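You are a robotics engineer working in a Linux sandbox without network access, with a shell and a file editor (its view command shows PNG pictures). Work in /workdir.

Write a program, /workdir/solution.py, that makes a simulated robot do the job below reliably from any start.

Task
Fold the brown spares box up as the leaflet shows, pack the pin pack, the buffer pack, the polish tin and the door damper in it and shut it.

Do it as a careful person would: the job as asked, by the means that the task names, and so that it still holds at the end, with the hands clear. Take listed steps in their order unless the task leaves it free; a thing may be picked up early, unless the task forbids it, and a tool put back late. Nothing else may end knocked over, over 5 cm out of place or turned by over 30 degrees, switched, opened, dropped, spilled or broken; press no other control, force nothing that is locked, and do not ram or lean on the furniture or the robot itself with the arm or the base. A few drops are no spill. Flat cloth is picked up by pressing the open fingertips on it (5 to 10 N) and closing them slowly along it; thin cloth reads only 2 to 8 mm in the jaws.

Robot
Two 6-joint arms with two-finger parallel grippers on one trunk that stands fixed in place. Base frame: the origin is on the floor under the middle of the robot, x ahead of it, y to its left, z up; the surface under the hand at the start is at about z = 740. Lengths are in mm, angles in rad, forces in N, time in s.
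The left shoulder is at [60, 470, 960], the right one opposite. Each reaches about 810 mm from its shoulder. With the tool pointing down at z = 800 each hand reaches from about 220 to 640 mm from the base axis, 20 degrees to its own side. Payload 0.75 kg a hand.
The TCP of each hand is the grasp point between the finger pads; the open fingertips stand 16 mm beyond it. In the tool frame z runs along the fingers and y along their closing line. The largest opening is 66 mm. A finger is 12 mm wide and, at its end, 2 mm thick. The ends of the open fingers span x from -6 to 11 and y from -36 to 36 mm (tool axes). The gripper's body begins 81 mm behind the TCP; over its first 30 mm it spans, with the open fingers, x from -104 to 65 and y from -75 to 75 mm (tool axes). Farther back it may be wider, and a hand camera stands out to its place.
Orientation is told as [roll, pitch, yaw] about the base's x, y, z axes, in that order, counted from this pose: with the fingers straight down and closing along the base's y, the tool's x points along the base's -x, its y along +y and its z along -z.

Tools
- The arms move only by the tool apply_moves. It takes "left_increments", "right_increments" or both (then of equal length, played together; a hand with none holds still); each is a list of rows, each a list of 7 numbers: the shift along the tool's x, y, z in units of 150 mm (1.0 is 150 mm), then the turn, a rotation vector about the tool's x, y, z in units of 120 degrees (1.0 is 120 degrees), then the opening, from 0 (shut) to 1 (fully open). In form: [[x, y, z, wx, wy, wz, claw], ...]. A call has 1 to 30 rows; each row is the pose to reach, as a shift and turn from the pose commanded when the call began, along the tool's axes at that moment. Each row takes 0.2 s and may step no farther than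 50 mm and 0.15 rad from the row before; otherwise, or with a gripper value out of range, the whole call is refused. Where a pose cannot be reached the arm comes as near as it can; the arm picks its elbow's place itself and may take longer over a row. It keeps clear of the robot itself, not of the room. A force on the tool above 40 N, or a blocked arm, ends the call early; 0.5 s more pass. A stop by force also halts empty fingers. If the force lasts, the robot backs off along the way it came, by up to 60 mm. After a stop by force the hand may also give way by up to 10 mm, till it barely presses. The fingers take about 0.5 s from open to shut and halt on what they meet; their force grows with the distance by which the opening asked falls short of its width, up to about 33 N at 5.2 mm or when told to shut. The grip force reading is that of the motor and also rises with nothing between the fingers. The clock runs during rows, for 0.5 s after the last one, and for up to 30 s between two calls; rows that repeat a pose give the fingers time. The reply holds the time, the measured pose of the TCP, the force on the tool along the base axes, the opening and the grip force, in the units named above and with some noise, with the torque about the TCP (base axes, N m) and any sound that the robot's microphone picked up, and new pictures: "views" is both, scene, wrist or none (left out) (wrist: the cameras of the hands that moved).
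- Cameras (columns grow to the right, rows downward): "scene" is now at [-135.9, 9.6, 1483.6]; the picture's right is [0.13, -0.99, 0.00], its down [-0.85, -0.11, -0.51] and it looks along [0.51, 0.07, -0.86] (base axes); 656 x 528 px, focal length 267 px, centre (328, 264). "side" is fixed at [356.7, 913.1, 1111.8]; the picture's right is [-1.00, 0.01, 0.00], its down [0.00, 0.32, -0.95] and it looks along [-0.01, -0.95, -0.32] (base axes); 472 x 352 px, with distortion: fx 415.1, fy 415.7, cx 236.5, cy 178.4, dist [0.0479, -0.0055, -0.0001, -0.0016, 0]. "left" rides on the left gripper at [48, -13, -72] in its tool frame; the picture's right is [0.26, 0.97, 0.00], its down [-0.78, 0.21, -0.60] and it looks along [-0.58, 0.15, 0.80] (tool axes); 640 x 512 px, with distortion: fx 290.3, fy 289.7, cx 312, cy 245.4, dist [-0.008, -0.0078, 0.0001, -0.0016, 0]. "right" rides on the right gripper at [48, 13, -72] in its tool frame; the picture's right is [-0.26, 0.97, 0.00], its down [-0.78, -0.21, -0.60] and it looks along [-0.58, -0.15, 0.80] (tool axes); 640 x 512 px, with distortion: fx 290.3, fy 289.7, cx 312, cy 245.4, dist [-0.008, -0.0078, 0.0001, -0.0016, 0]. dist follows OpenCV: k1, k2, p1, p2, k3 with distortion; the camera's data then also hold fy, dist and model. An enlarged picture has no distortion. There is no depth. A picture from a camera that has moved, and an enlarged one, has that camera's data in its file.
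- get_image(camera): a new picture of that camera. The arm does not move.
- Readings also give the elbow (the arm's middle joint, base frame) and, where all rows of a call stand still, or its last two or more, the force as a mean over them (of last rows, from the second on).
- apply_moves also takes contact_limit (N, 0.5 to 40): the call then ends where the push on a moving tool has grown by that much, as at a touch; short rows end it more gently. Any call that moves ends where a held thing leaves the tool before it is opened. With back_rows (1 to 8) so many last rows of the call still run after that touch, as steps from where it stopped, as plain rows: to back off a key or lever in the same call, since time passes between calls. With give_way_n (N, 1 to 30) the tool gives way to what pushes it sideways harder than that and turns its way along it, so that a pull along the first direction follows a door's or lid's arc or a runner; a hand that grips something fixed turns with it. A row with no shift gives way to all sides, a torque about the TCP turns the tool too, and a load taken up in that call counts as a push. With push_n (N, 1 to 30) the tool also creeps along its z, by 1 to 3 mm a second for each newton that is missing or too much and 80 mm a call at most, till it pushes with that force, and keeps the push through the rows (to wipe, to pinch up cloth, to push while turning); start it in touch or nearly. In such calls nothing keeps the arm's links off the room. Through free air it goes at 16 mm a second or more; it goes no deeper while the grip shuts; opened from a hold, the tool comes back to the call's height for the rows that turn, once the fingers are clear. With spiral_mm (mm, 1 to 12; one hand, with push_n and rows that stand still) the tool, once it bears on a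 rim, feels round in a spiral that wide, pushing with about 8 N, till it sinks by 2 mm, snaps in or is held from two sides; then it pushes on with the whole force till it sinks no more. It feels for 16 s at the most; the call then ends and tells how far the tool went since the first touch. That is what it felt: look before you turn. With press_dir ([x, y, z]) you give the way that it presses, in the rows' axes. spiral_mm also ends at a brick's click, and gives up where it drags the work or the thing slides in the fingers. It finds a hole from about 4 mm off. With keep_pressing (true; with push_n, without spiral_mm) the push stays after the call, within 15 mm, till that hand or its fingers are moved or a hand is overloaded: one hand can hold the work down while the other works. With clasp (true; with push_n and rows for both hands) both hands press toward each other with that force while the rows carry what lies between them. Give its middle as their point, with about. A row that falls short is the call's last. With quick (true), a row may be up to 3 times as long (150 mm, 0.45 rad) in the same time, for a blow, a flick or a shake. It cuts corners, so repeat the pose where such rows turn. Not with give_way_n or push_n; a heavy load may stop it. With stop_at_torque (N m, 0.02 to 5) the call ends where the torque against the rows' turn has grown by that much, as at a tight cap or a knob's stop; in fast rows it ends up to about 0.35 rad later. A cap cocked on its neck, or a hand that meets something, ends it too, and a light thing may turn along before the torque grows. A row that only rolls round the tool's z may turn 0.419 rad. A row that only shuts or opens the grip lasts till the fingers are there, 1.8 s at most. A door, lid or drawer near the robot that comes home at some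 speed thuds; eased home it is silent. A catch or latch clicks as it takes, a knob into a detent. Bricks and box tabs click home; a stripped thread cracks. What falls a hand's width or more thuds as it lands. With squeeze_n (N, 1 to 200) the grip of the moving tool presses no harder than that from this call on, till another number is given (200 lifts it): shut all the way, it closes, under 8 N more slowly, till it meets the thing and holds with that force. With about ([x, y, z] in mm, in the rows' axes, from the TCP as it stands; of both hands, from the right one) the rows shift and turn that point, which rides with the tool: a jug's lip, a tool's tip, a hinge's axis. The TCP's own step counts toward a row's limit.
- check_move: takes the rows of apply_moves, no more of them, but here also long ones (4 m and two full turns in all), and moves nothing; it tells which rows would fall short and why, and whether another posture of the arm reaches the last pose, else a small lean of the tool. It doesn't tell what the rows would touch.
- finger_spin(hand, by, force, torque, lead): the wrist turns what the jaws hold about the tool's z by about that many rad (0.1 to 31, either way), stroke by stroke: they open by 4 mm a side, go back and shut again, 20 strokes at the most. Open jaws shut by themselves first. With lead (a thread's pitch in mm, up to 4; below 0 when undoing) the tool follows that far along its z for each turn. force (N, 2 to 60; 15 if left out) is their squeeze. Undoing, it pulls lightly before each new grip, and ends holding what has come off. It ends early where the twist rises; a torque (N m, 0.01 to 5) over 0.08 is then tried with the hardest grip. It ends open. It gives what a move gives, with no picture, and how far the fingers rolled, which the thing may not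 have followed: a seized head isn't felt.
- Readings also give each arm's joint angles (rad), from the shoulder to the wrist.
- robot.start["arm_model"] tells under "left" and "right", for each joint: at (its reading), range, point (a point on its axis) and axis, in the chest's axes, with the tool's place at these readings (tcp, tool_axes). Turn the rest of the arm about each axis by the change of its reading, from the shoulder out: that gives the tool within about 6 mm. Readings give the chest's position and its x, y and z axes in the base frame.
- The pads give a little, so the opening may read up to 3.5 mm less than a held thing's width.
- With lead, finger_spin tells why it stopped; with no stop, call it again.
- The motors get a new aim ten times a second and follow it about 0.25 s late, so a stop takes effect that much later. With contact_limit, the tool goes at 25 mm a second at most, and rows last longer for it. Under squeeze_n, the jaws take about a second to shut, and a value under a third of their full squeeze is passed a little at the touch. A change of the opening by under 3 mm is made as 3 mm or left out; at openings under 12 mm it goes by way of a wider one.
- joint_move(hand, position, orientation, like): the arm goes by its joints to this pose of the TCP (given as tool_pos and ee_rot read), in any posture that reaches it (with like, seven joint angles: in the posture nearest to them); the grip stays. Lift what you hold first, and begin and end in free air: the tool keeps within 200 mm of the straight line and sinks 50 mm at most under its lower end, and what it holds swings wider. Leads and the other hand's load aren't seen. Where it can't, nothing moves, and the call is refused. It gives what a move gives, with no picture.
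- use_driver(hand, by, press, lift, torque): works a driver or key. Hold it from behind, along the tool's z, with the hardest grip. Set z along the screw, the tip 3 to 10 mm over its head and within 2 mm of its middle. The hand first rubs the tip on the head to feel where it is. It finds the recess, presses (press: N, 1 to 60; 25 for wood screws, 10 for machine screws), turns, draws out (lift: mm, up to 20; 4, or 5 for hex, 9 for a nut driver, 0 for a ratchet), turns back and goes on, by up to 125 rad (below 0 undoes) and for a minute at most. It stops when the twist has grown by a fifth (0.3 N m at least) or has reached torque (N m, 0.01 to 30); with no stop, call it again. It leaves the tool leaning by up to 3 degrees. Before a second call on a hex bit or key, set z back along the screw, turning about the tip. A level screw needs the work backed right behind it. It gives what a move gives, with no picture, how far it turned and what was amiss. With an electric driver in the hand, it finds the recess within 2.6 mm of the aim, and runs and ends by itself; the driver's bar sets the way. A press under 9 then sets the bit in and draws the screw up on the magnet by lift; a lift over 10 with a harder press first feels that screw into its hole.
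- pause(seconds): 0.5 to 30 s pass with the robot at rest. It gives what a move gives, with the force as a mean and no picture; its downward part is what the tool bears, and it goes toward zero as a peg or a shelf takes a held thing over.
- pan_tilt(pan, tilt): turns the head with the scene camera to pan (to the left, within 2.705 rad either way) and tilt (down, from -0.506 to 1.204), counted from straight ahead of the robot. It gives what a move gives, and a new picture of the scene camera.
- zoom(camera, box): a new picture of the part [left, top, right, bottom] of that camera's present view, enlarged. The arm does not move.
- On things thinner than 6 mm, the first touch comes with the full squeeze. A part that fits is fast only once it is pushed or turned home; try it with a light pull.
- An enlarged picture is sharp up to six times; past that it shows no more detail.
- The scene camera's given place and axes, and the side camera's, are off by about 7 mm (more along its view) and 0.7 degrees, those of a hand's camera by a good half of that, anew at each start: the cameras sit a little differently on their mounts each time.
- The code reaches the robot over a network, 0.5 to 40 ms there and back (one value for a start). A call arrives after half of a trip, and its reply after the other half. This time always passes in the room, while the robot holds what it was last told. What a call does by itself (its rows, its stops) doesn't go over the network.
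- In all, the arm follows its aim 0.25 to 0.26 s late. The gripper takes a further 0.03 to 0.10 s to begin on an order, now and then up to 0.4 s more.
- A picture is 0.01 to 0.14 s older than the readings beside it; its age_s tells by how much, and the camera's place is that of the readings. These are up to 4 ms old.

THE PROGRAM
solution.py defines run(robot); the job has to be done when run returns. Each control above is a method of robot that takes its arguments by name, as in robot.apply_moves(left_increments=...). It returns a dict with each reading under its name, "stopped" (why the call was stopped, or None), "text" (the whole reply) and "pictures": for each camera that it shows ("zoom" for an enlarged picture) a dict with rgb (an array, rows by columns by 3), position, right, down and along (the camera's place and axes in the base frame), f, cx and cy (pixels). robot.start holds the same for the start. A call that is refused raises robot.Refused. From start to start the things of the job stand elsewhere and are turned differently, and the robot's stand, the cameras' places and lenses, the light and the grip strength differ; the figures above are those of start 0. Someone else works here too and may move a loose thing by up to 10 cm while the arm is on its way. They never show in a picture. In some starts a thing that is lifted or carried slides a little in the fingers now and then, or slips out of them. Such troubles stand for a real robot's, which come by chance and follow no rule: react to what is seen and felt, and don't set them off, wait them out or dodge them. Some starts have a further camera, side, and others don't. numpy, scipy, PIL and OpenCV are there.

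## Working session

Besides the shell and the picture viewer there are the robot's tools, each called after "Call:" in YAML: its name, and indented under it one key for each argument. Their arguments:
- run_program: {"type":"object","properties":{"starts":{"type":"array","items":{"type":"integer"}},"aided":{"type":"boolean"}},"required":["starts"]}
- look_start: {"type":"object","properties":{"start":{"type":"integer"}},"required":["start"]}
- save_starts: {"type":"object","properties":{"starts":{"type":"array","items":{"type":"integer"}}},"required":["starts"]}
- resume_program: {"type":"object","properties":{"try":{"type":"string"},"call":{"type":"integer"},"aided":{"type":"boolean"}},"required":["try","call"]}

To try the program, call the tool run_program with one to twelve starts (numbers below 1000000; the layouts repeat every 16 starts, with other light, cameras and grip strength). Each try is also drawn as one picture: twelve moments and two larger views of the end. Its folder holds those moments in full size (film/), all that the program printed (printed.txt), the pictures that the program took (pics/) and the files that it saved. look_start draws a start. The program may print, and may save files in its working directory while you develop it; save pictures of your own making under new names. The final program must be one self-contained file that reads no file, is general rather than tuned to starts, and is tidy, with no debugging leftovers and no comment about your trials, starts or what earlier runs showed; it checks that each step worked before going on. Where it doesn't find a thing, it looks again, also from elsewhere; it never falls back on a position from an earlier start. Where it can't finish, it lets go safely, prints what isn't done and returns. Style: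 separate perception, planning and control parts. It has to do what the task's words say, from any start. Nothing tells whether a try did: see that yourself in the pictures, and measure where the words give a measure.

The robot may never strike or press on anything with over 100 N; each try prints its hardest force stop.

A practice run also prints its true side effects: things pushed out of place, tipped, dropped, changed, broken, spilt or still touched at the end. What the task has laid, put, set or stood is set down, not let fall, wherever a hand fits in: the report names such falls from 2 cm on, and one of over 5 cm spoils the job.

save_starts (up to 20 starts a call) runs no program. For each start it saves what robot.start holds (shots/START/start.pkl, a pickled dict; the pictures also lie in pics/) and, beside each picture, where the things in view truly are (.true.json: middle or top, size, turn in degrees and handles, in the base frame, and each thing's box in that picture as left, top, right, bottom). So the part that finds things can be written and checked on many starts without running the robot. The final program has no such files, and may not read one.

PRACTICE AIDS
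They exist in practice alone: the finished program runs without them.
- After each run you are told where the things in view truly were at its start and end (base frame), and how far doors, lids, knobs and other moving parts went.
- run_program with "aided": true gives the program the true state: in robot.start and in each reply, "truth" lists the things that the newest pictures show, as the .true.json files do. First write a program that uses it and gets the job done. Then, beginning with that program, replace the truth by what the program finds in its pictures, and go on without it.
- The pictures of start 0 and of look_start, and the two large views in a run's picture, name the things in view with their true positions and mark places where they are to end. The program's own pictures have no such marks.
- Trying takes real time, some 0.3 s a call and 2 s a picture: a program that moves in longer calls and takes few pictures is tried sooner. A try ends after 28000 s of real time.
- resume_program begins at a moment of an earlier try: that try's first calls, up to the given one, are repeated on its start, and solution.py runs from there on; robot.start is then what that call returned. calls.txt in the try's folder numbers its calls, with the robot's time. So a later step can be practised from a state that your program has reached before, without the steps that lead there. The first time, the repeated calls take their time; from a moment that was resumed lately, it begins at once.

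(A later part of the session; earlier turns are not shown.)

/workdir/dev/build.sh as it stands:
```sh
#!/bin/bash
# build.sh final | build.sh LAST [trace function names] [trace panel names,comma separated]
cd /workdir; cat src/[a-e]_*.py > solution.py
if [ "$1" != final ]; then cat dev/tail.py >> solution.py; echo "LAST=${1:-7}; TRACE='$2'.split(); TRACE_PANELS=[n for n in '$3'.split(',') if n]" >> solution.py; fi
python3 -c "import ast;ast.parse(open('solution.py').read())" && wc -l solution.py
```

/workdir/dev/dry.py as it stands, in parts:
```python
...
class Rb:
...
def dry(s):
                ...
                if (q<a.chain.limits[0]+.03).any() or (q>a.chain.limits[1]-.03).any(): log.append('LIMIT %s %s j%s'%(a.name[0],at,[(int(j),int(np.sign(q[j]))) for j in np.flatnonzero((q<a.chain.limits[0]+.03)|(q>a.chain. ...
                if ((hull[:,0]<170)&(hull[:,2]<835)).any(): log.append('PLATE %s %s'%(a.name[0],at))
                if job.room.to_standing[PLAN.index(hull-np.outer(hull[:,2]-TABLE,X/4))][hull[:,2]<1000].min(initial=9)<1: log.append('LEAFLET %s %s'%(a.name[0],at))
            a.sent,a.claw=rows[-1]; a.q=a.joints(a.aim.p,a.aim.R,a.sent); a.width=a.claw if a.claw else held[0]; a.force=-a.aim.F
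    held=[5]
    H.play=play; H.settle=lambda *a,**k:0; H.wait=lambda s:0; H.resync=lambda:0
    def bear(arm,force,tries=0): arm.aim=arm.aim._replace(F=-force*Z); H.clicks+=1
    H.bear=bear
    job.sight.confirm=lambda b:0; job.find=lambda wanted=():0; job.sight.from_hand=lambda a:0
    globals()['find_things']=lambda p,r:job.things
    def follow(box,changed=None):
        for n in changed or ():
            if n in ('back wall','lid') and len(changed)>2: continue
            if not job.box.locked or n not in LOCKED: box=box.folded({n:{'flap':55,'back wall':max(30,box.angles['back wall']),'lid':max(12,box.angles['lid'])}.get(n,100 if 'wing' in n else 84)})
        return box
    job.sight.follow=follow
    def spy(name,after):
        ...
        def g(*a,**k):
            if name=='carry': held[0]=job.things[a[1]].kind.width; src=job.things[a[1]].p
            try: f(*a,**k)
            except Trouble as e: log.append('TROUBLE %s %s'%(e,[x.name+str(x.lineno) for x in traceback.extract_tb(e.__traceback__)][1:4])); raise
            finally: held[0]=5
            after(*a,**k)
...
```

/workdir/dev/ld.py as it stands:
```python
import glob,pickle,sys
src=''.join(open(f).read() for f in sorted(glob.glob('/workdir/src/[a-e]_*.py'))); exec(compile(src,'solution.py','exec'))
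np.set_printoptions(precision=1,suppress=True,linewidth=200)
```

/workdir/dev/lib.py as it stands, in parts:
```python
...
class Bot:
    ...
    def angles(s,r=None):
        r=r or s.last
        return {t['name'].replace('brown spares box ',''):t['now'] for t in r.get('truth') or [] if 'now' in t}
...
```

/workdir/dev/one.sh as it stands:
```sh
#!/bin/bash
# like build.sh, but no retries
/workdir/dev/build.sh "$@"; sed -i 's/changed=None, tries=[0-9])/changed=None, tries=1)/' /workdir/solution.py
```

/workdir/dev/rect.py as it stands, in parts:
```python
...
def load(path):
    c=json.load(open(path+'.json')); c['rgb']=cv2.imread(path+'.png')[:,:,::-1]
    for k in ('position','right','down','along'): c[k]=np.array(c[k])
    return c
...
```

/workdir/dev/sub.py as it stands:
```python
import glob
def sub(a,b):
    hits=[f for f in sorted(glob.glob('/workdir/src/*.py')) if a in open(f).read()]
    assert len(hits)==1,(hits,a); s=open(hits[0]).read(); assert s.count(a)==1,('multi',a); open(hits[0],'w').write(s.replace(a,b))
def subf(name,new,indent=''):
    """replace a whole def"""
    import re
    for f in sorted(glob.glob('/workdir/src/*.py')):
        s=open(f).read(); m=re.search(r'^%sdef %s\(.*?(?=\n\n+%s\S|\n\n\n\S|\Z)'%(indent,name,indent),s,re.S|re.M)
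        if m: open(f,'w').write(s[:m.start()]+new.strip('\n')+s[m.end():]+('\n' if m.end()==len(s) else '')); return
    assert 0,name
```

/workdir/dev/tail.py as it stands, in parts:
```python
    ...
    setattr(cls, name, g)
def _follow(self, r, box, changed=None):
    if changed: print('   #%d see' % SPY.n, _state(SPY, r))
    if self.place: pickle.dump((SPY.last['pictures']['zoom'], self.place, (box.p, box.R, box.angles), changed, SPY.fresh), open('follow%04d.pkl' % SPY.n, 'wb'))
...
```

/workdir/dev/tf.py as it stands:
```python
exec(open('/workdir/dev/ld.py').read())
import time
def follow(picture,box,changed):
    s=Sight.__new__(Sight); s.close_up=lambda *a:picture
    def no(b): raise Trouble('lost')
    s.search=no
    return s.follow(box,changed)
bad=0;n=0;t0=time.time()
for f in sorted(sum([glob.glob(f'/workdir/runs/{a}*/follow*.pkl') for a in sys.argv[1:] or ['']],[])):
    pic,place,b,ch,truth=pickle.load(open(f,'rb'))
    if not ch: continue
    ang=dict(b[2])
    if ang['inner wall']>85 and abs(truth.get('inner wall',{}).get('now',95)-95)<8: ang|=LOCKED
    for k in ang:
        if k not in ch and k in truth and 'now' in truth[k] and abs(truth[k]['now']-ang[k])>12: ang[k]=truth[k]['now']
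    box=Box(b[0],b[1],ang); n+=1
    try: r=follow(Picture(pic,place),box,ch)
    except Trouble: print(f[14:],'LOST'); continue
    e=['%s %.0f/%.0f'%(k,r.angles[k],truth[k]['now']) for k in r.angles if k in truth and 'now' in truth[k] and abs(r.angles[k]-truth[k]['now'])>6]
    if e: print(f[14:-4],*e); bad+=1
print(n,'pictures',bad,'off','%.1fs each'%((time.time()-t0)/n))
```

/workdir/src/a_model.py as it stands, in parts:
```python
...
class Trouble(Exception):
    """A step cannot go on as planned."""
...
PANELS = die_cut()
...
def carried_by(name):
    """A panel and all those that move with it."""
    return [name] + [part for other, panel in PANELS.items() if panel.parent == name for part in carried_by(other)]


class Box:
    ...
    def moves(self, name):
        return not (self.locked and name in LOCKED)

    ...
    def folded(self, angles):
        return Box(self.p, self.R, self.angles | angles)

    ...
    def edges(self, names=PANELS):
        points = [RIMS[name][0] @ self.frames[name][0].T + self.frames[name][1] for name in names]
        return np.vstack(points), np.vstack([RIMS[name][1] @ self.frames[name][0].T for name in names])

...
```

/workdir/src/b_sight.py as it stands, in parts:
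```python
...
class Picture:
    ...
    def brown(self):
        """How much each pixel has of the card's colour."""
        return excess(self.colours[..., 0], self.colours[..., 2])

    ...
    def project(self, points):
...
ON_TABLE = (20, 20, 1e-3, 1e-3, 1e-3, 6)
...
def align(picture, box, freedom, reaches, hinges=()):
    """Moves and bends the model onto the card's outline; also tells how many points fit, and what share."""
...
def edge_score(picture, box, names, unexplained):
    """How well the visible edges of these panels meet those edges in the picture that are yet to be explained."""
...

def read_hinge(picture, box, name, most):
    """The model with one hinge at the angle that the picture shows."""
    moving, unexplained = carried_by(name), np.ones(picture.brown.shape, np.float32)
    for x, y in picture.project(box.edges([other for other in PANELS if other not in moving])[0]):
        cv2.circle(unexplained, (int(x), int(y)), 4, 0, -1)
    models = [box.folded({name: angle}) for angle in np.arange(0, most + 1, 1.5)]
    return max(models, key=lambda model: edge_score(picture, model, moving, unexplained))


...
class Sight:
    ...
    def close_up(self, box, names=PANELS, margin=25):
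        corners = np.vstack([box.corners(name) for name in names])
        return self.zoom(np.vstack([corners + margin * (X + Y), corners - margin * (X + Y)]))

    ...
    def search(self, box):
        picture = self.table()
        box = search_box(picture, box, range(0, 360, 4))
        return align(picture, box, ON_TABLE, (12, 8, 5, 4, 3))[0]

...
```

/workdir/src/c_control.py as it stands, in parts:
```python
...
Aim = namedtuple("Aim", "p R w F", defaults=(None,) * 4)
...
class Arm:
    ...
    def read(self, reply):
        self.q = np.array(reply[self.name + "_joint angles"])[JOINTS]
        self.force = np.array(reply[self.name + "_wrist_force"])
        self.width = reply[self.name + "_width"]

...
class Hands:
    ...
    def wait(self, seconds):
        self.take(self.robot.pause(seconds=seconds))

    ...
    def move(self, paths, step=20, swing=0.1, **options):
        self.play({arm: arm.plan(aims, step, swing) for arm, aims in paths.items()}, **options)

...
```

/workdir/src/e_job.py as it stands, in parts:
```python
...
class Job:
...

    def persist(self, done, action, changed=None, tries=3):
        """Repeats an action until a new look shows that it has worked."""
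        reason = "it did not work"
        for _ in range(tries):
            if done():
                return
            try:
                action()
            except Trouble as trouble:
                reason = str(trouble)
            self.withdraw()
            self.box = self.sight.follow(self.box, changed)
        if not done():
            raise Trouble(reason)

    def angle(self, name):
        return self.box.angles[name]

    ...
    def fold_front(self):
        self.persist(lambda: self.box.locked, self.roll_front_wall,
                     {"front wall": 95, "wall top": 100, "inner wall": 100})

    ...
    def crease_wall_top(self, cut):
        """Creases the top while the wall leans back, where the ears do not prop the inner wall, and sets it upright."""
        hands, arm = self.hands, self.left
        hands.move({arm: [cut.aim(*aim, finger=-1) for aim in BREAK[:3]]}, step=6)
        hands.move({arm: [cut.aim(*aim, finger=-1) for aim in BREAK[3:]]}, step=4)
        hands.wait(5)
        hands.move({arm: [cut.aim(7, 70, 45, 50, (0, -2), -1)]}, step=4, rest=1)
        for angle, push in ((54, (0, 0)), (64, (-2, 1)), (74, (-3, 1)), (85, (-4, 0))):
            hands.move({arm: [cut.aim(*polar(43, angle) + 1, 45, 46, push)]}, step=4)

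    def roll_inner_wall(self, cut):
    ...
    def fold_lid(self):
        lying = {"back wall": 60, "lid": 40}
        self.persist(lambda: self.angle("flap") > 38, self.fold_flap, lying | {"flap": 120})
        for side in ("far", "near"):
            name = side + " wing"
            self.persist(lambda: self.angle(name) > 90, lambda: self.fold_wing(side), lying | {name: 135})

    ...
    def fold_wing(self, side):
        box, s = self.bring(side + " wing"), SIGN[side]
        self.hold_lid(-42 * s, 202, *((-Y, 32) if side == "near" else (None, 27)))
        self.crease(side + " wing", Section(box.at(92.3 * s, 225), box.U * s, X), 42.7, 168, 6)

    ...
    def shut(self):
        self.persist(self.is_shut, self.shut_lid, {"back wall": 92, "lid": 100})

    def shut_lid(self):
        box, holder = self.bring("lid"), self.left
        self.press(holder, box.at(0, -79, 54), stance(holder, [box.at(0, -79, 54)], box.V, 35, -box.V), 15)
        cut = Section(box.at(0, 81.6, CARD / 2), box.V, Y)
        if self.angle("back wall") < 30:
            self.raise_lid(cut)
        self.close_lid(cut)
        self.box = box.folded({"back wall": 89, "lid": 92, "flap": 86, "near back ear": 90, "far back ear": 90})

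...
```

View /workdir/runs/063_start0/film.png

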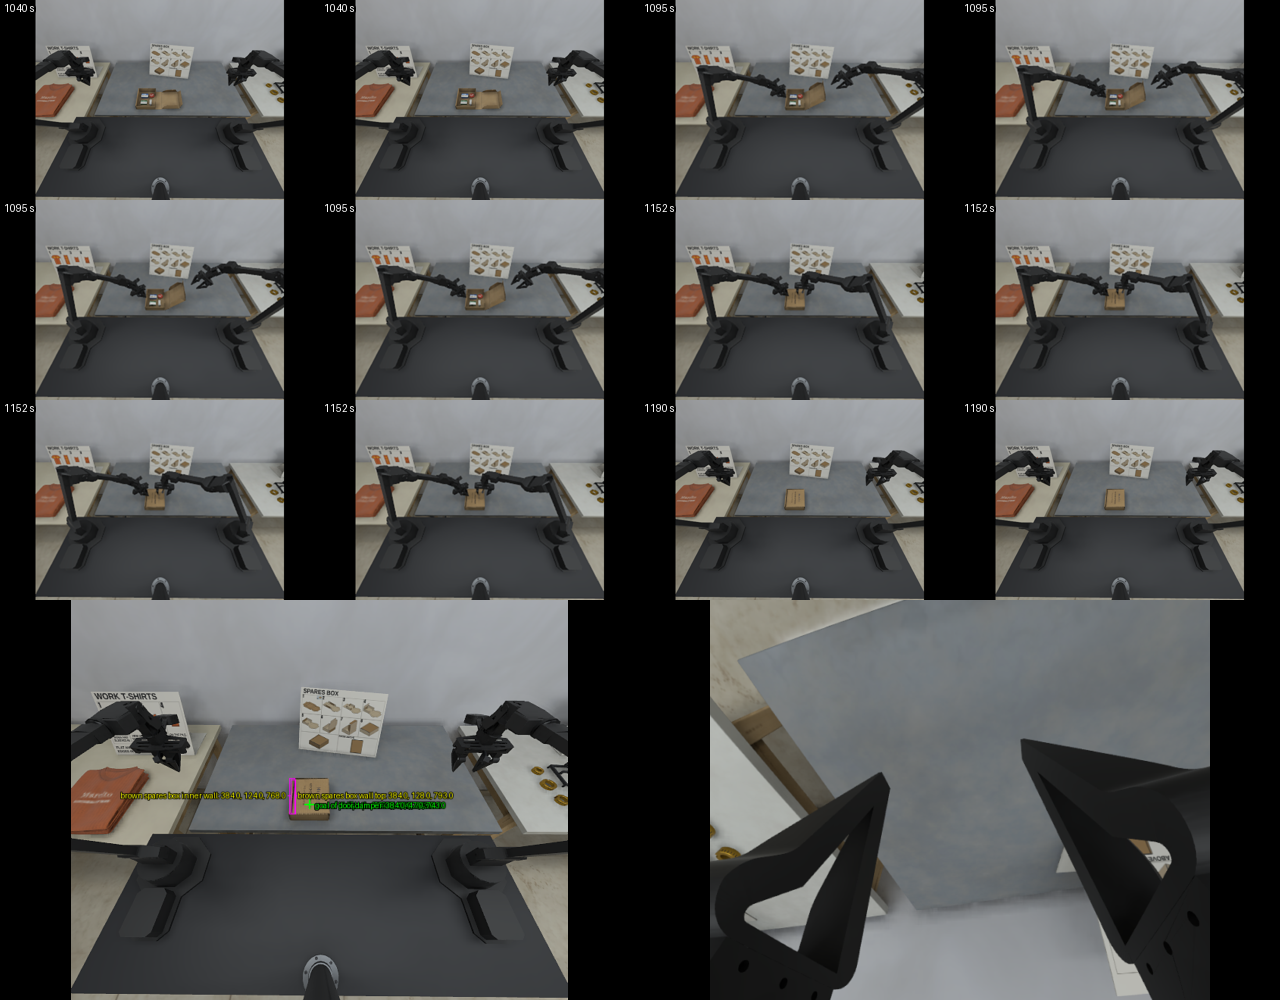

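```bash
cd /workdir; python3 - <<'E'
exec(open('dev/ld.py').read())
ims=[]
for r in ('061','062','063'):
    f=sorted(glob.glob(f'runs/{r}_start0/follow*.pkl'))[-1]; pic,place,b,ch,truth=pickle.load(open(f,'rb')); print(f,ch); ims.append(pic['rgb'][...,::-1])
cv2.imwrite('/tmp/a.png',np.hstack([ims[0],ims[2]]))
E
```

```text
runs/061_start0/follow0739.pkl {'back wall': 92, 'lid': 100}
runs/062_start0/follow0689.pkl None
runs/063_start0/follow0756.pkl {'back wall': 92, 'lid': 100}
```

View /tmp/a.png

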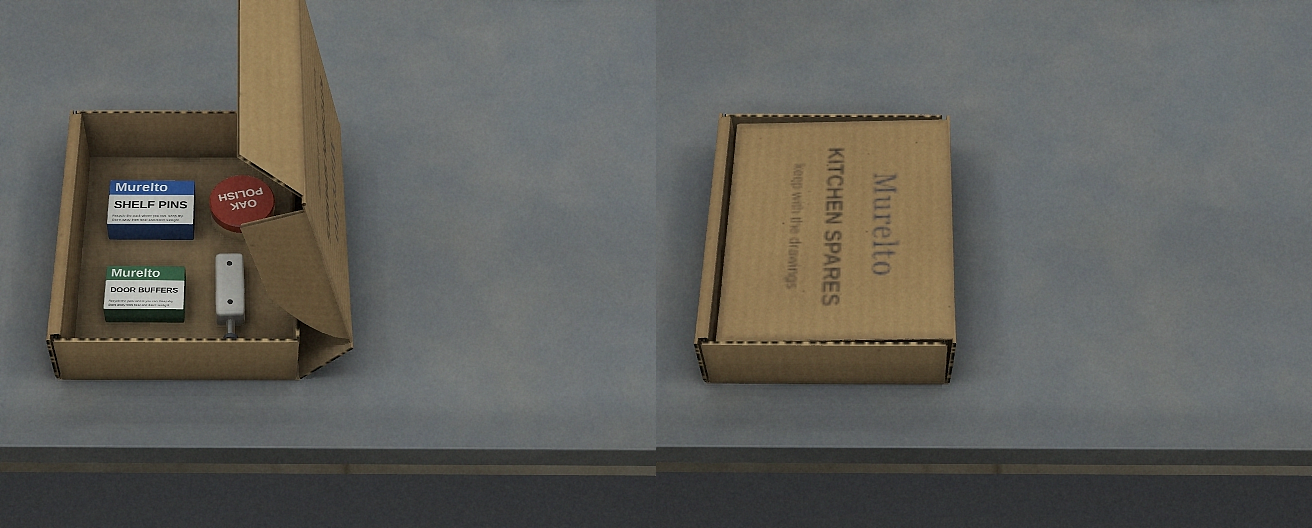

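```bash
cd /workdir; PYTHONPATH=dev python3 - <<'E'
from sub import *
sub('''        hands.wait(5)
        hands.move({arm: [Aim()]})
        hands.wait(30)
        hands.move({arm: [Aim()]})
''','''        hands.wait(5)
''')
subf('read_hinge','''def read_hinges(picture, box, greatest):
    """The model with a hinge, or a hinge and the next one, at the angles that the picture shows."""
    moving, unexplained = carried_by(next(iter(greatest))), np.ones(picture.brown.shape, np.float32)
    for x, y in picture.project(box.edges([name for name in PANELS if name not in moving])[0]):
        cv2.circle(unexplained, (int(x), int(y)), 4, 0, -1)
    ranges = [np.arange(0, most + 1, 1.5 * (len(greatest) - i)) for i, most in enumerate(greatest.values())]
    models = (box.folded(dict(zip(greatest, angles))) for angles in product(*ranges))
    return max(models, key=lambda model: edge_score(picture, model, moving, unexplained))
''','')
subf('follow','''    def follow(self, box, *changed):
        """The box as it is now; changed gives sets of hinges that may have moved, with their greatest angles."""
        changed = [hinges for hinges in changed if all(map(box.moves, hinges))]
        for _ in range(3):
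            picture = self.close_up(box.folded({name: 0 for hinges in changed for name in hinges}))
            seen = align(picture, box, ON_TABLE, (24, 16, 10, 6, 4, 3))[0]
            for hinges in changed:
                seen = read_hinges(picture, seen, hinges)
            bent = [name for name, angle in seen.angles.items() if angle > 4 and box.moves(name)]
            seen, fitting, share = align(picture, seen, ON_TABLE, (8, 5, 4, 3), bent)
            if fitting > 60 and share > 0.55:
                return seen
            box = self.search(box)
        raise Trouble("the box is not to be seen")
''','    ')
sub('def persist(self, done, action, changed=None, tries=3):','def persist(self, done, action, *changed, tries=3):')
sub('self.sight.follow(self.box, changed)','self.sight.follow(self.box, *changed)')
sub('''                     {"front wall": 95, "wall top": 100, "inner wall": 100})''','''                     {"front wall": 95, "wall top": 100}, {"wall top": 100, "inner wall": 100})''')
sub('''lying | {"flap": 120})''','''lying, {"flap": 120})''')
sub('''self.angle(name) > 90, lambda: self.fold_wing(side), lying | {name: 135})''','''self.angle(name) > 86, lambda: self.fold_wing(side), lying, {name: 135})''')
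sub('42.7, 168, 6)','42.7, 157, 6)')
sub('''{"back wall": 92, "lid": 100})''','''{"back wall": 92, "lid": 100}, {"flap": 100})''')
sub('''        if self.angle("back wall") < 30:''','''        if self.angle("back wall") + self.angle("lid") < 30:''')
s=open('dev/tail.py').read()
s=s.replace("def _follow(self, r, box, changed=None):","def _follow(self, r, box, *changed):")
open('dev/tail.py','w').write(s)
s=open('dev/tf.py').read()
s=s.replace("return s.follow(box,changed)","return s.follow(box,*changed)").replace("    if not ch: continue\n","""    if not ch: continue
    if isinstance(ch,dict):
        ch=[{k:ch[k] for k in g} for g in (('back wall','lid'),('front wall','wall top'),('wall top','inner wall')) if g[0] in ch]+[{k:m} for k,m in ch.items() if k not in ('back wall','lid','front wall','wall top','inner wall')]
        if ch[0].get('back wall')==92: ch.append({'flap':100})
""").replace("if k not in ch and k in truth","if not any(k in g for g in ch) and k in truth").replace("    if e: print","    if '-v' in sys.argv: print(f[14:-4],{k:int(r.angles[k]) for g in ch for k in g})\n    if e: print")
open('dev/tf.py','w').write(s)
s=open('dev/dry.py').read()
s=s.replace("def follow(box,changed=None):\n","def follow(box,*groups):\n        changed={k:v for g in groups for k,v in g.items()}\n        if changed.get('back wall')==92: return box\n").replace("job.sight.confirm=lambda b:0","job.sight.confirm=lambda b,*a:b")
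open('dev/dry.py','w').write(s)
E
sed -i 's/changed=None, tries=\[0-9\])\/changed=None, tries=1)/changed, tries=[0-9])\/changed, tries=1)/' dev/one.sh; cat dev/one.sh; python3 dev/tf.py 04[7-9] 05 06 -v 2>&1 | cut -c1-200
```

```text
#!/bin/bash
# like build.sh, but no retries
/workdir/dev/build.sh "$@"; sed -i 's/changed, tries=[0-9])/changed, tries=1)/' /workdir/solution.py
047_start0/follow0343 {'front wall': 45, 'wall top': 58, 'inner wall': 33}
047_start0/follow0379 {'front wall': 31, 'wall top': 63, 'inner wall': 55}
047_start0/follow0403 {'front wall': 35, 'wall top': 89, 'inner wall': 80}
048_start0/follow0363 {'front wall': 47, 'wall top': 52, 'inner wall': 38}
051_start0/follow0365 {'front wall': 89, 'wall top': 85, 'inner wall': 93}
052_start0/follow0344 {'front wall': 48, 'wall top': 63, 'inner wall': 10}
053_start0/follow0368 {'front wall': 90, 'wall top': 85, 'inner wall': 95}
054_start0/follow0394 {'back wall': 0, 'lid': 0}
055_start0/follow0405 {'back wall': 0, 'lid': 0}
056_start0/follow0412 {'back wall': 32, 'lid': 10}
059_start0/follow0563 {'back wall': 0, 'lid': 3, 'flap': 56}
059_start0/follow0605 {'back wall': 3, 'lid': 0, 'far wing': 103}
059_start0/follow0647 {'back wall': 0, 'lid': 3, 'near wing': 106}
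060_start0/follow0572 {'back wall': 0, 'lid': 3, 'flap': 57}
060_start0/follow0624 {'back wall': 3, 'lid': 0, 'far wing': 103}
060_start0/follow0686 {'back wall': 0, 'lid': 1, 'near wing': 109}
061_start0/follow0672 {'back wall': 0, 'lid': 3, 'near wing': 105}
061_start0/follow0739 {'back wall': 50, 'lid': 67, 'flap': 58}
063_start0/follow0756 {'back wall': 87, 'lid': 96, 'flap': 55}
063_start0/follow0756 flap 56/85
19 pictures 1 off 6.6s each
```

```bash
cd /workdir; nproc; (for g in "0 1 2 3" "4 5 6 7" "8 9 10 11" "12 13 14 15"; do python3 dev/dry.py $g 2>&1 | cut -c1-420 & done; wait) | sort -n
```

```text
2
0 [346] drag2(360,-61); drag2(350,-65); drag2(404,-65); tow(365,40); l:pol t0 r0; l:pin t0 r0; l:buf t0 r0; l:doo t0 r0; tow(385,125); tow(385,45)
1 [372] l:pin(298,272) t0 r0; l:doo(374,216) t0 r0; drag2(373,-100); drag2(350,-65); drag2(404,-65); tow(365,40); l:pol t6 r0; l:pin t0 r0; l:buf t0 r0; l:doo t0 r0; tow(385,125); tow(385,45)
2 [351] l:doo(482,240) t0 r0; drag2(350,-67); drag2(404,-65); tow(365,40); l:pol t0 r0; l:pin t0 r0; l:buf t0 r0; l:doo t0 r0; tow(385,125); tow(385,45)
3 [377] l:pol(446,216) t0 r0; l:pin(306,216) t0 r0; r:doo(618,-504) t18 r18; drag2(350,-65); drag2(404,-65); r:doo t0 r0; tow(365,40); l:pol t0 r0; l:pin t0 r0; l:buf t12 r0; tow(385,125); tow(385,45)
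4 [351] l:doo(346,216) t0 r0; drag2(350,-65); drag2(404,-65); tow(365,40); l:pol t0 r0; l:pin t0 r0; l:buf t0 r0; l:doo t0 r0; tow(385,125); tow(385,45)
5 [364] l:buf(430,216) t0 r0; drag2(350,-65); drag2(404,-65); tow(365,40); l:pol t6 r0; l:pin t0 r0; l:buf t0 r0; l:doo(558,216) t32 r29; l:doo t0 r0; tow(385,125); tow(385,45)
6 [364] l:pin(466,216) t0 r0; l:doo(498,304) t0 r0; drag2(350,-65); drag2(404,-65); tow(365,40); l:pol t0 r0; l:pin t0 r0; l:buf t0 r0; l:doo t0 r0; tow(385,125); tow(385,45)
7 [338] drag2(350,-65); drag2(404,-65); tow(365,40); l:pol t0 r0; l:pin t0 r0; l:buf t18 r0; l:doo t0 r0; tow(385,125); tow(385,45)
8 [392] l:pin(374,216) t0 r0; drag2(352,-65); l:doo(554,216) t0 r0; drag2(456,-65); l:buf(450,272) t0 r0; drag2(388,-65); r:pol t30 r0; tow(365,40); l:pin t0 r0; l:buf t0 r0; l:doo t0 r0; tow(385,125); tow(444,125); tow(385,45)
9 [377] l:pol(298,216) t0 r0; l:pin(394,216) t0 r0; l:buf(502,216) t0 r0; drag2(350,-65); drag2(404,-65); tow(365,40); l:pol t0 r0; l:pin t0 r0; l:buf t0 r0; l:doo t12 r0; tow(385,125); tow(385,45)
10 [351] l:pin(298,216) t0 r0; drag2(350,-65); drag2(404,-65); tow(365,40); l:pol t0 r0; l:pin t0 r0; l:buf t0 r0; l:doo t0 r0; tow(385,125); tow(385,45)
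11 [338] drag2(350,-65); drag2(402,-65); tow(365,40); l:pol t0 r0; l:pin t0 r0; l:buf t0 r0; l:doo t0 r0; tow(385,125); tow(385,45)
12 [394] l:pin(406,216) t0 r0; l:doo(302,248) t0 r0; drag2(330,-77); drag2(334,-65); drag2(402,-65); drag2(355,-65); tow(365,40); l:pol t0 r0; l:pin t0 r0; l:buf t24 r0; l:doo t0 r0; tow(385,125); tow(347,125); tow(385,45)
13 [351] l:buf(326,216) t0 r0; drag2(350,-65); drag2(404,-65); tow(365,40); l:pol t0 r0; l:pin t18 r0; l:buf t0 r0; l:doo t0 r0; tow(385,125); tow(385,45)
14 [379] l:buf(474,216) t0 r0; l:doo(570,248) t12 r0; drag2(350,-65); drag2(408,-65); drag2(383,-65); tow(365,40); l:pol t0 r0; l:pin t0 r0; l:buf t0 r0; l:doo t0 r0; tow(385,125); tow(396,125); tow(385,45)
15 [390] l:pol(538,216) t24 r0; l:pin(442,216) t0 r0; l:buf(334,216) t0 r0; l:doo(374,292) t0 r0; drag2(350,-65); drag2(404,-65); tow(365,40); l:pol t0 r0; l:pin t0 r0; l:buf t0 r0; l:doo t0 r0; tow(385,125); tow(385,45)
```

```bash
cd /workdir; dev/build.sh 7
```

```text
1856 solution.py
```

Call:
run_program:
  starts: [1,8,12]
  aided: true

```text
start 1: the program ran to its end; ended at 1271 s after 748 calls; force stops 1, the hardest at 42 N; side effects: none; picture: runs/064_start1/film.png
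truly, at the start (base frame, mm): brown spares box middle [428.0, -180.0, 741.0], turned 144.0 degrees; pin pack middle [264.0, 53.0, 750.0], turned 93.0 degrees; brown spares box inside top [427.0, -182.0, 743.0], turned 144.0 degrees; buffer pack middle [455.0, 206.0, 749.0], turned -80.0 degrees; polish tin middle [558.0, 123.0, 749.0], turned 39.0 degrees; door damper middle [317.0, 166.0, 748.0], turned -116.0 degrees; brown spares box right side middle [330.0, -108.0, 741.0], turned to 0.0 degrees (shut 90.0, open 0.0); brown spares box back wall middle [365.0, -267.0, 741.0], turned to -0.0 degrees (shut 90.0, open 0.0); brown spares box right back ear middle [267.0, -195.0, 741.0], turned to 0.0 degrees (shut 90.0, open 0.0); brown spares box front wall middle [492.0, -94.0, 741.0], turned to -0.0 degrees (shut 90.0, open 0.0); brown spares box right front ear middle [393.0, -22.0, 741.0], turned to -0.0 degrees (shut 90.0, open 0.0); brown spares box wall top middle [509.0, -70.0, 741.0], turned to -0.0 degrees (shut 90.0, open 0.0); brown spares box left side middle [527.0, -252.0, 741.0], turned to 0.0 degrees (shut 90.0, open 0.0); brown spares box inner wall middle [525.0, -48.0, 741.0], turned to -0.0 degrees (shut 90.0, open 0.0); brown spares box left back ear middle [464.0, -339.0, 741.0], turned to 0.0 degrees (shut 90.0, open 0.0); brown spares box lid middle [305.0, -350.0, 741.0], turned to 0.0 degrees (shut 90.0, open 0.0)
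truly, at the end (base frame, mm): brown spares box middle [375.0, 50.0, 741.0], turned 179.0 degrees; pin pack middle [410.0, 74.0, 753.0], turned 88.0 degrees; brown spares box inside top [375.0, 48.0, 743.0], turned 179.0 degrees; buffer pack middle [338.0, 75.0, 752.0], turned -90.0 degrees; polish tin middle [411.0, 8.0, 752.0], turned -22.0 degrees; door damper middle [349.0, 11.0, 751.0], turned -1.0 degrees; brown spares box wall top middle [375.0, 128.0, 793.0], turned to 82.4 degrees (shut 90.0, open 0.0); brown spares box right front ear middle [308.0, 129.0, 767.0], turned to 89.6 degrees (shut 90.0, open 0.0); brown spares box front wall middle [375.0, 132.0, 767.0], turned to 89.5 degrees (shut 90.0, open 0.0); brown spares box inner wall middle [375.0, 125.0, 768.0], turned to 96.7 degrees (shut 90.0, open 0.0); brown spares box lid flap middle [375.0, 120.0, 765.0], turned to 85.0 degrees (shut 90.0, open 0.0); brown spares box left front ear middle [443.0, 128.0, 767.0], turned to 89.6 degrees (shut 90.0, open 0.0)
truly, parts that move: brown spares box right side turns from 90 (shut) to 0 (open) degrees: 0 at the start, 0 to 140 on the way, 88.8 at the end; brown spares box back wall turns from 90 (shut) to 0 (open) degrees: -0 at the start, -2.2 to 90.5 on the way, 87.7 at the end; brown spares box right back ear turns from 90 (shut) to 0 (open) degrees: 0 at the start, -11.3 to 153.8 on the way, 89.6 at the end; brown spares box front wall turns from 90 (shut) to 0 (open) degrees: -0 at the start, -0 to 89.9 on the way, 89.5 at the end; brown spares box right front ear turns from 90 (shut) to 0 (open) degrees: -0 at the start, -11.3 to 144.9 on the way, 89.6 at the end; brown spares box wall top turns from 90 (shut) to 0 (open) degrees: -0 at the start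, -0.1 to 98.1 on the way, 82.4 at the end; brown spares box left side turns from 90 (shut) to 0 (open) degrees: 0 at the start, 0 to 152.5 on the way, 89.7 at the end; brown spares box inner wall turns from 90 (shut) to 0 (open) degrees: -0 at the start, -0.1 to 107.5 on the way, 96.7 at the end
7,-3,-0)
STEP 1 fold the sides up call 65 t 123
   mark 66 far
   #67 carry l pin pack (273,50)->(298,272) tilt 0 roll 0
   #87 carry l pin pack (284,-41)->(298,272) tilt 0 roll 0
   #106 carry l door damper (326,169)->(374,216) tilt 0 roll 0
   #124 drag (435,-183,144)->(350,-65)
   #142 drag (404,-111,158)->(350,-65)
   #160 drag (368,-68,173)->(350,-65)
   #215 see (355,-67,176) err(7,-3,0) fs 91 fbe 0/-35
   mark 216 near
   #217 drag (355,-67,176)->(404,-65)
   #272 see (403,-66,179) err(7,-3,-0) ns 82 fs 91 fbe 0/-35
STEP 2 fold the ears in call 273 t 448
   mark 274 near back
   #290 see (402,-65,178) err(7,-2,0) ns 84 nbe 90 fs 91 fbe 0/-35
   mark 291 near front
   #310 see (401,-67,178) err(7,-3,0) ns 87 nfe 84 nbe 90 fs 91 fbe 0/-35
   mark 311 far back
   #324 stopped in row 1 (right hand): the force on the tool passed its limit at 42 N (the readings are from after the stop); the commanded pose is now the measured one
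   #324 TROUBLE stopped in row 1 (right hand): the force on the tool passed its limit at 42 N (the readings are from after the @ fold_ear:1510 settle:856
   #330 see (398,-67,179) err(7,-3,-0) ns 89 nfe 84 nbe 90 fs 84 fbe 90/-35
   mark 331 far front
   #353 see (395,-68,179) err(7,-2,-1) ns 90 nfe 84 nbe 90 fs 91 ffe 96 fbe 90/-35
STEP 3 roll the front wall in call 354 t 579
   mark 355
   #411 heard: click, click
   #416 see (397,-64,180) err(7,-3,-0) nbe 90 fbe 89/-35
STEP 4 fold the back wall up call 417 t 698
   #440 see (398,-64,180) err(8,-1,-0) BW 31 li 12 nbe 90 fbe 89/-35
STEP 5 pack the things call 441 t 756
   #443 tow (398,-64,180)->(365,40)
   #457 carry l polish tin (564,119)->(400,0) tilt 12 roll 0
   #483 carry l pin pack (298,272)->(401,62) tilt 0 roll 0
   #500 carry l buffer pack (462,203)->(327,65) tilt 0 roll 0
   #519 carry l door damper (373,215)->(330,5) tilt 0 roll 0
STEP 6 fold the flap and the wings in call 541 t 891
   mark 542
   #542 tow (363,40,179)->(385,125)
   #556 carry l buffer pack (327,67)->(326,276) tilt 0 roll 0
   #563 TROUBLE the buffer pack has moved @ carry:1368
   #600 see (384,124,181) err(8,-3,0) li 5 fl 58 nbe 90 fbe 88
   mark 601 far
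   #639 see (385,123,181) err(7,-2,-0) fl 59 nbe 90 fbe 88 fwg 98
   mark 640 near
   #679 see (385,121,181) err(7,-2,0) li 4 fl 58 nbe 90 nwg 100 fbe 88 fwg 97
STEP 7 shut the lid call 680 t 1144
   mark 681
   #681 tow (385,121,181)->(385,45)
   #747 see (382,46,179) err(7,-3,0) BW 87 li 96 fl 55/85 nbe 90 nwg 101 fbe 90 fwg 96
END call 748 t 1271

start 8: the program ran to its end; ended at 1407 s after 832 calls; force stops 0; side effects: none; picture: runs/064_start8/film.png
truly, at the start (base frame, mm): brown spares box middle [430.0, -203.0, 741.0], turned -177.0 degrees; pin pack middle [457.0, 81.0, 750.0], turned 163.0 degrees; brown spares box inside top [430.0, -205.0, 743.0], turned -177.0 degrees; buffer pack middle [469.0, 182.0, 749.0], turned -78.0 degrees; polish tin middle [637.0, -112.0, 749.0], turned 63.0 degrees; door damper middle [536.0, 138.0, 748.0], turned 78.0 degrees; brown spares box back wall middle [436.0, -310.0, 741.0], turned to -0.0 degrees (shut 90.0, open 0.0); brown spares box left back ear middle [558.0, -303.0, 741.0], turned to 0.0 degrees (shut 90.0, open 0.0); brown spares box lid middle [442.0, -412.0, 741.0], turned to 0.0 degrees (shut 90.0, open 0.0); brown spares box right back ear middle [314.0, -316.0, 741.0], turned to 0.0 degrees (shut 90.0, open 0.0); brown spares box left side middle [552.0, -196.0, 741.0], turned to 0.0 degrees (shut 90.0, open 0.0); brown spares box left lid wing middle [553.0, -409.0, 741.0], turned to 0.0 degrees (shut 90.0, open 0.0); brown spares box right side middle [308.0, -210.0, 741.0], turned to 0.0 degrees (shut 90.0, open 0.0); brown spares box right lid wing middle [330.0, -421.0, 741.0], turned to 0.0 degrees (shut 90.0, open 0.0); brown spares box front wall middle [424.0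, -96.0, 741.0], turned to -0.0 degrees (shut 90.0, open 0.0); brown spares box lid flap middle [447.0, -509.0, 741.0], turned to 0.0 degrees (shut 90.0, open 0.0)
truly, at the end (base frame, mm): brown spares box middle [385.0, 51.0, 741.0], turned -180.0 degrees; pin pack middle [425.0, 75.0, 753.0], turned 90.0 degrees; brown spares box inside top [385.0, 49.0, 743.0], turned -180.0 degrees; buffer pack middle [351.0, 73.0, 752.0], turned -89.0 degrees; polish tin middle [425.0, 12.0, 752.0], turned 124.0 degrees; door damper middle [347.0, 15.0, 751.0], turned 180.0 degrees; brown spares box wall top middle [385.0, 129.0, 793.0], turned to 82.6 degrees (shut 90.0, open 0.0); brown spares box front wall middle [385.0, 133.0, 767.0], turned to 89.5 degrees (shut 90.0, open 0.0); brown spares box right front ear middle [318.0, 129.0, 767.0], turned to 89.6 degrees (shut 90.0, open 0.0); brown spares box inner wall middle [385.0, 126.0, 768.0], turned to 96.5 degrees (shut 90.0, open 0.0); brown spares box lid flap middle [385.0, 121.0, 766.0], turned to 85.5 degrees (shut 90.0, open 0.0); brown spares box left front ear middle [452.0, 129.0, 767.0], turned to 89.6 degrees (shut 90.0, open 0.0)
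truly, parts that move: brown spares box back wall turns from 90 (shut) to 0 (open) degrees: -0 at the start, -0.4 to 90.5 on the way, 87.8 at the end; brown spares box left back ear turns from 90 (shut) to 0 (open) degrees: 0 at the start, -21.8 to 156 on the way, 90.5 at the end; brown spares box lid turns from 90 (shut) to 0 (open) degrees: 0 at the start, -0.1 to 94.3 on the way, 94.3 at the end; brown spares box right back ear turns from 90 (shut) to 0 (open) degrees: 0 at the start, -7.8 to 157.6 on the way, 90.6 at the end; brown spares box left side turns from 90 (shut) to 0 (open) degrees: 0 at the start, 0 to 144.2 on the way, 89.7 at the end; brown spares box left lid wing turns from 90 (shut) to 0 (open) degrees: 0 at the start, 0 to 172 on the way, 101.9 at the end; brown spares box right side turns from 90 (shut) to 0 (open) degrees: 0 at the start, 0 to 138.4 on the way, 88.9 at the end; brown spares box right lid wing turns from 90 (shut) to 0 (open) degrees: 0 at the start, 0 to 172 on the way, 101.8 at the end
STEP 0 find the blank and the things call 0 t 0
   edge 290.0 depth [858, 858, 774, 790] (429,-202,183) err(0,0,0)
STEP 1 fold the sides up call 64 t 119
   mark 65 far
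   #66 carry l pin pack (459,81)->(374,216) tilt 0 roll 0
   #90 drag (429,-202,183)->(352,-65)
   #108 drag (369,-86,182)->(352,-65)
   #159 see (358,-69,180) err(0,0,0) fs 20
   mark 160 far
   #185 see (356,-73,180) err(0,0,-0) fs 86 fbe 0/-10
   mark 186 near
   #187 carry l door damper (532,129)->(554,216) tilt 0 roll 0
   #209 drag (356,-73,180)->(456,-65)
   #259 see (461,-69,180) err(0,0,0) ns 81 fs 86 fbe 0/-9
STEP 2 fold the ears in call 260 t 447
   mark 261 near back
   #278 see (464,-68,181) err(0,0,-0) ns 83 nbe 93 fs 86
   mark 279 near front
   #296 see (469,-65,181) err(0,0,0) ns 86 nbe 93 fs 86
   mark 297 far back
   #298 carry l buffer pack (469,182)->(458,272) tilt 0 roll 0
   #318 drag (469,-66,181)->(388,-65)
   #358 see (400,-64,181) err(0,0,0) ns 94 nbe 93 fs 87 fbe 92
   mark 359 far front
   #378 see (402,-64,182) err(0,0,-0) ns 97 nbe 93 fs 87 ffe 93 fbe 92
STEP 3 roll the front wall in call 379 t 640
   mark 380
   #438 heard: click, click
   #443 see (406,-56,182) err(0,0,-0) nbe 93 fbe 91
STEP 4 fold the back wall up call 444 t 759
   #470 see (408,-56,183) err(0,2,-0) BW 32 li 10 nbe 93 fbe 87/91
STEP 5 pack the things call 471 t 820
   #473 carry r polish tin (635,-112)->(447,-96) tilt 30 roll 0
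   #496 tow (411,-58,183)->(365,40)
   #514 carry l pin pack (377,216)->(399,62) tilt 0 roll 0
   #535 carry l buffer pack (461,271)->(325,64) tilt 0 roll 0
   #563 carry l door damper (557,214)->(328,4) tilt 0 roll 0
STEP 6 fold the flap and the wings in call 585 t 971
   mark 586
   #586 tow (362,40,179)->(385,125)
   #639 see (374,127,184) err(0,0,-0) li 5 fl 51 nbe 93 fbe 84
   mark 640 far
   #640 tow (374,127,184)->(385,125)
   #694 see (385,123,180) err(0,0,-0) fl 52 nbe 93 fbe 85 fwg 105
   mark 695 near
   #695 tow (385,123,180)->(444,125)
   #711 carry l buffer pack (357,150)->(358,280) tilt 0 roll 0
   #718 TROUBLE the buffer pack has moved @ carry:1368
   #769 see (443,121,179) err(0,0,0) li 5 fl 51 nbe 93 nwg 103 fbe 87 fwg 103
STEP 7 shut the lid call 770 t 1283
   mark 771
   #771 tow (443,121,179)->(385,45)
   #831 see (384,50,180) err(0,0,0) BW 88 li 96 fl 55/86 nbe 90 nwg 100 fbe 90 fwg 103
END call 832 t 1407

start 12: the program crashed; ended at 311 s after 194 calls; force stops 0; side effects: none; picture: runs/064_start12/film.png
truly, at the start (base frame, mm): brown spares box middle [315.0, -128.0, 741.0], turned -149.0 degrees; pin pack middle [407.0, 131.0, 750.0], turned -168.0 degrees; brown spares box inside top [316.0, -130.0, 743.0], turned -149.0 degrees; buffer pack middle [566.0, 53.0, 749.0], turned -7.0 degrees; polish tin middle [222.0, 198.0, 749.0], turned -74.0 degrees; door damper middle [309.0, 122.0, 748.0], turned -154.0 degrees; brown spares box left front ear middle [364.0, 27.0, 741.0], turned to -0.0 degrees (shut 90.0, open 0.0); brown spares box back wall middle [370.0, -220.0, 741.0], turned to -0.0 degrees (shut 90.0, open 0.0); brown spares box right side middle [210.0, -191.0, 741.0], turned to 0.0 degrees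 (shut 90.0, open 0.0); brown spares box inner wall middle [230.0, 13.0, 741.0], turned to -0.0 degrees (shut 90.0, open 0.0); brown spares box left side middle [419.0, -65.0, 741.0], turned to 0.0 degrees (shut 90.0, open 0.0); brown spares box wall top middle [244.0, -12.0, 741.0], turned to -0.0 degrees (shut 90.0, open 0.0); brown spares box front wall middle [259.0, -36.0, 741.0], turned to -0.0 degrees (shut 90.0, open 0.0); brown spares box right back ear middle [266.0, -283.0, 741.0], turned to 0.0 degrees (shut 90.0, open 0.0); brown spares box left back ear middle [475.0, -156.0, 741.0], turned to 0.0 degrees (shut 90.0, open 0.0); brown spares box right front ear middle [155.0, -99.0, 741.0], turned to -0.0 degrees (shut 90.0, open 0.0)
truly, at the end (base frame, mm): brown spares box middle [326.0, -72.0, 742.0], turned -176.0 degrees; pin pack middle [410.0, 214.0, 750.0], turned 144.0 degrees; brown spares box inside top [326.0, -74.0, 743.0], turned -176.0 degrees; buffer pack middle [566.0, 53.0, 749.0], turned -7.0 degrees; polish tin middle [222.0, 198.0, 749.0], turned -74.0 degrees; door damper middle [304.0, 242.0, 748.0], turned 137.0 degrees; brown spares box left side middle [422.0, -65.0, 767.0], turned to 91.3 degrees (shut 90.0, open 0.0); brown spares box front wall middle [318.0, 35.0, 742.0], turned to 0.0 degrees (shut 90.0, open 0.0); brown spares box wall top middle [316.0, 64.0, 742.0], turned to -0.0 degrees (shut 90.0, open 0.0); brown spares box right side middle [204.0, -81.0, 742.0], turned to 0.0 degrees (shut 90.0, open 0.0); brown spares box left front ear middle [429.0, 40.0, 767.0], turned to -30.9 degrees (shut 90.0, open 0.0); brown spares box left back ear middle [444.0, -166.0, 767.0], turned to -30.9 degrees (shut 90.0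, open 0.0); brown spares box right front ear middle [196.0, 26.0, 742.0], turned to 0.0 degrees (shut 90.0, open 0.0); brown spares box back wall middle [334.0, -179.0, 742.0], turned to -0.0 degrees (shut 90.0, open 0.0); brown spares box inner wall middle [314.0, 92.0, 742.0], turned to 0.0 degrees (shut 90.0, open 0.0); brown spares box right back ear middle [213.0, -188.0, 742.0], turned to 0.0 degrees (shut 90.0, open 0.0)
truly, parts that move: brown spares box left front ear turns from 90 (shut) to 0 (open) degrees: -0 at the start, -64.5 to -0 on the way, -30.9 at the end; brown spares box back wall turns from 90 (shut) to 0 (open) degrees: -0 at the start, -0 to -0 on the way, -0 at the end; brown spares box right side turns from 90 (shut) to 0 (open) degrees: 0 at the start, 0 to 0 on the way, 0 at the end; brown spares box inner wall turns from 90 (shut) to 0 (open) degrees: -0 at the start, -0 to 0.1 on the way, 0 at the end; brown spares box left side turns from 90 (shut) to 0 (open) degrees: 0 at the start, 0 to 156.8 on the way, 91.3 at the end; brown spares box wall top turns from 90 (shut) to 0 (open) degrees: -0 at the start, -0.1 to 0.1 on the way, -0 at the end; brown spares box front wall turns from 90 (shut) to 0 (open) degrees: -0 at the start, -0 to -0 on the way, 0 at the end; brown spares box right back ear turns from 90 (shut) to 0 (open) degrees: 0 at the start, 0 to 0 on the way, 0 at the end
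^^^^
  File "solution.py", line 1207, in withdraw
    hands.resync()
    ~~~~~~~~~~~~^^
  File "solution.py", line 798, in resync
    self.take(self.robot.joint_move(hand=arm.name, position=(p - R @ TIP).tolist(),
              ~~~~~~~~~~~~~~~~~~~~~^^^^^^^^^^^^^^^^^^^^^^^^^^^^^^^^^^^^^^^^^^^^^^^^
                                    orientation=Rotation.from_matrix(R @ DOWN).as_euler("xyz").tolist(),
                                    ^^^^^^^^^^^^^^^^^^^^^^^^^^^^^^^^^^^^^^^^^^^^^^^^^^^^^^^^^^^^^^^^^^^^
                                    like=np.insert(q, 2, 0).tolist()))
                                    ^^^^^^^^^^^^^^^^^^^^^^^^^^^^^^^^^
  File "solution.py", line 1775, in call
    r = f(**a); s.n += 1; s.last = r; s.note(r)
           ~~~~~~~~~~~~^^
Refused: it found no way there; nothing moved

During handling of the above exception, another exception occurred:

Traceback (most recent call last):
  File "solution.py", line 1850, in run
    print('FAILED', k, e); job.withdraw(); break
                           ~~~~~~~~~~~~^^
  File "solution.py", line 1794, in g
    try: r = f(self, *a, **k)
             ~^^^^^^^^^^^^^^^
  File "solution.py", line 1207, in withdraw
    hands.resync()
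    ~~~~~~~~~~~~^^
  File "solution.py", line 798, in resync
    self.take(self.robot.joint_move(hand=arm.name, position=(p - R @ TIP).tolist(),
              ~~~~~~~~~~~~~~~~~~~~~^^^^^^^^^^^^^^^^^^^^^^^^^^^^^^^^^^^^^^^^^^^^^^^^
  File "solution.py", line 1775, in call
    r = f(**a); s.n += 1; s.last = r; s.note(r)
Refused: it found no way there; nothing moved
```

```bash
cd /workdir
grep -v "^  File\|^    [ ~^a-z]\|^Trace\|^$" runs/064_start12/printed.txt | head -30 | cut -c1-220; head -8 runs/064_start1/printed.txt | cut -c1-200; ls runs/064_start1/pics | wc -l; ls runs/064_start1/pics | head -60 | tr '\n' ' '
```

```text
STEP 0 find the blank and the things call 0 t 0
   edge 222.0 depth [858, 858, 550, 582] (310,-125,211) err(-4,2,-0)
STEP 1 fold the sides up call 70 t 131
   mark 71 far
   #72 carry l pin pack (405,132)->(406,216) tilt 0 roll 0
   #89 carry l door damper (314,128)->(306,240) tilt 0 roll 0
   #107 drag (310,-125,211)->(334,-65)
   #122 drag (321,-83,194)->(334,-65)
   #136 drag (334,-68,185)->(334,-65)
   #185 right hand out of reach, approached as far as the arm can: row 1 (row 1: the arm would meet the other arm; short by 14.0 mm and 0.017 rad)
   #185 TROUBLE a hand fell short of its aim @ fold_side:1476 crease:1463
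   #187 left hand out of reach, approached as far as the arm can: row 1 (row 1: the arm would meet the other arm; short by 15.0 mm and 0.017 rad)
   #188 left hand out of reach, approached as far as the arm can: row 7 (row 7: the arm would meet the other arm; short by 16.0 mm and 0.0 rad)
   #189 left hand out of reach, approached as far as the arm can: row 1 (row 1: the arm would meet the other arm; short by 27.0 mm and 0.052 rad)
FAILED 1 it found no way there; nothing moved
   #190 left hand out of reach, approached as far as the arm can: row 1 (row 1: the arm would meet the other arm; short by 27.0 mm and 0.052 rad)
   #191 left hand out of reach, approached as far as the arm can: row 1 (row 1: the arm would meet the other arm; short by 28.0 mm and 0.052 rad)
   #192 left hand out of reach, approached as far as the arm can: row 1 (row 1: the arm would meet the other arm; short by 27.0 mm and 0.052 rad)
Refused: it found no way there; nothing moved
During handling of the above exception, another exception occurred:
Refused: it found no way there; nothing moved
STEP 0 find the blank and the things call 0 t 0
   edge 238.0 depth [858, 858, 666, 638] (435,-183,144) err(7,-3,-0)
STEP 1 fold the sides up call 65 t 123
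   mark 66 far
   #67 carry l pin pack (273,50)->(298,272) tilt 0 roll 0
   #87 carry l pin pack (284,-41)->(298,272) tilt 0 roll 0
   #106 carry l door damper (326,169)->(374,216) tilt 0 roll 0
   #124 drag (435,-183,144)->(350,-65)
246
000_left.json 000_left.png 000_right.json 000_right.png 000_scene.json 000_scene.png 000_side.json 000_side.png 004_scene.json 004_scene.png 005_zoom.json 005_zoom.png 006_zoom.json 006_zoom.png 011_left.json 011_left.png 015_left.json 015_left.png 019_left.json 019_left.png 023_left.json 023_left.png 026_left.json 026_left.png 030_left.json 030_left.png 034_left.json 034_left.png 037_left.json 037_left.png 043_right.json 043_right.png 046_right.json 046_right.png 050_right.json 050_right.png 053_right.json 053_right.png 057_right.json 057_right.png 061_right.json 061_right.png 065_right.json 065_right.png 072_right.json 072_right.png 076_zoom.json 076_zoom.png 077_zoom.json 077_zoom.png 079_zoom.json 079_zoom.png 080_zoom.json 080_zoom.png 083_zoom.json 083_zoom.png 087_left.json 087_left.png 105_zoom.json 105_zoom.png 
```

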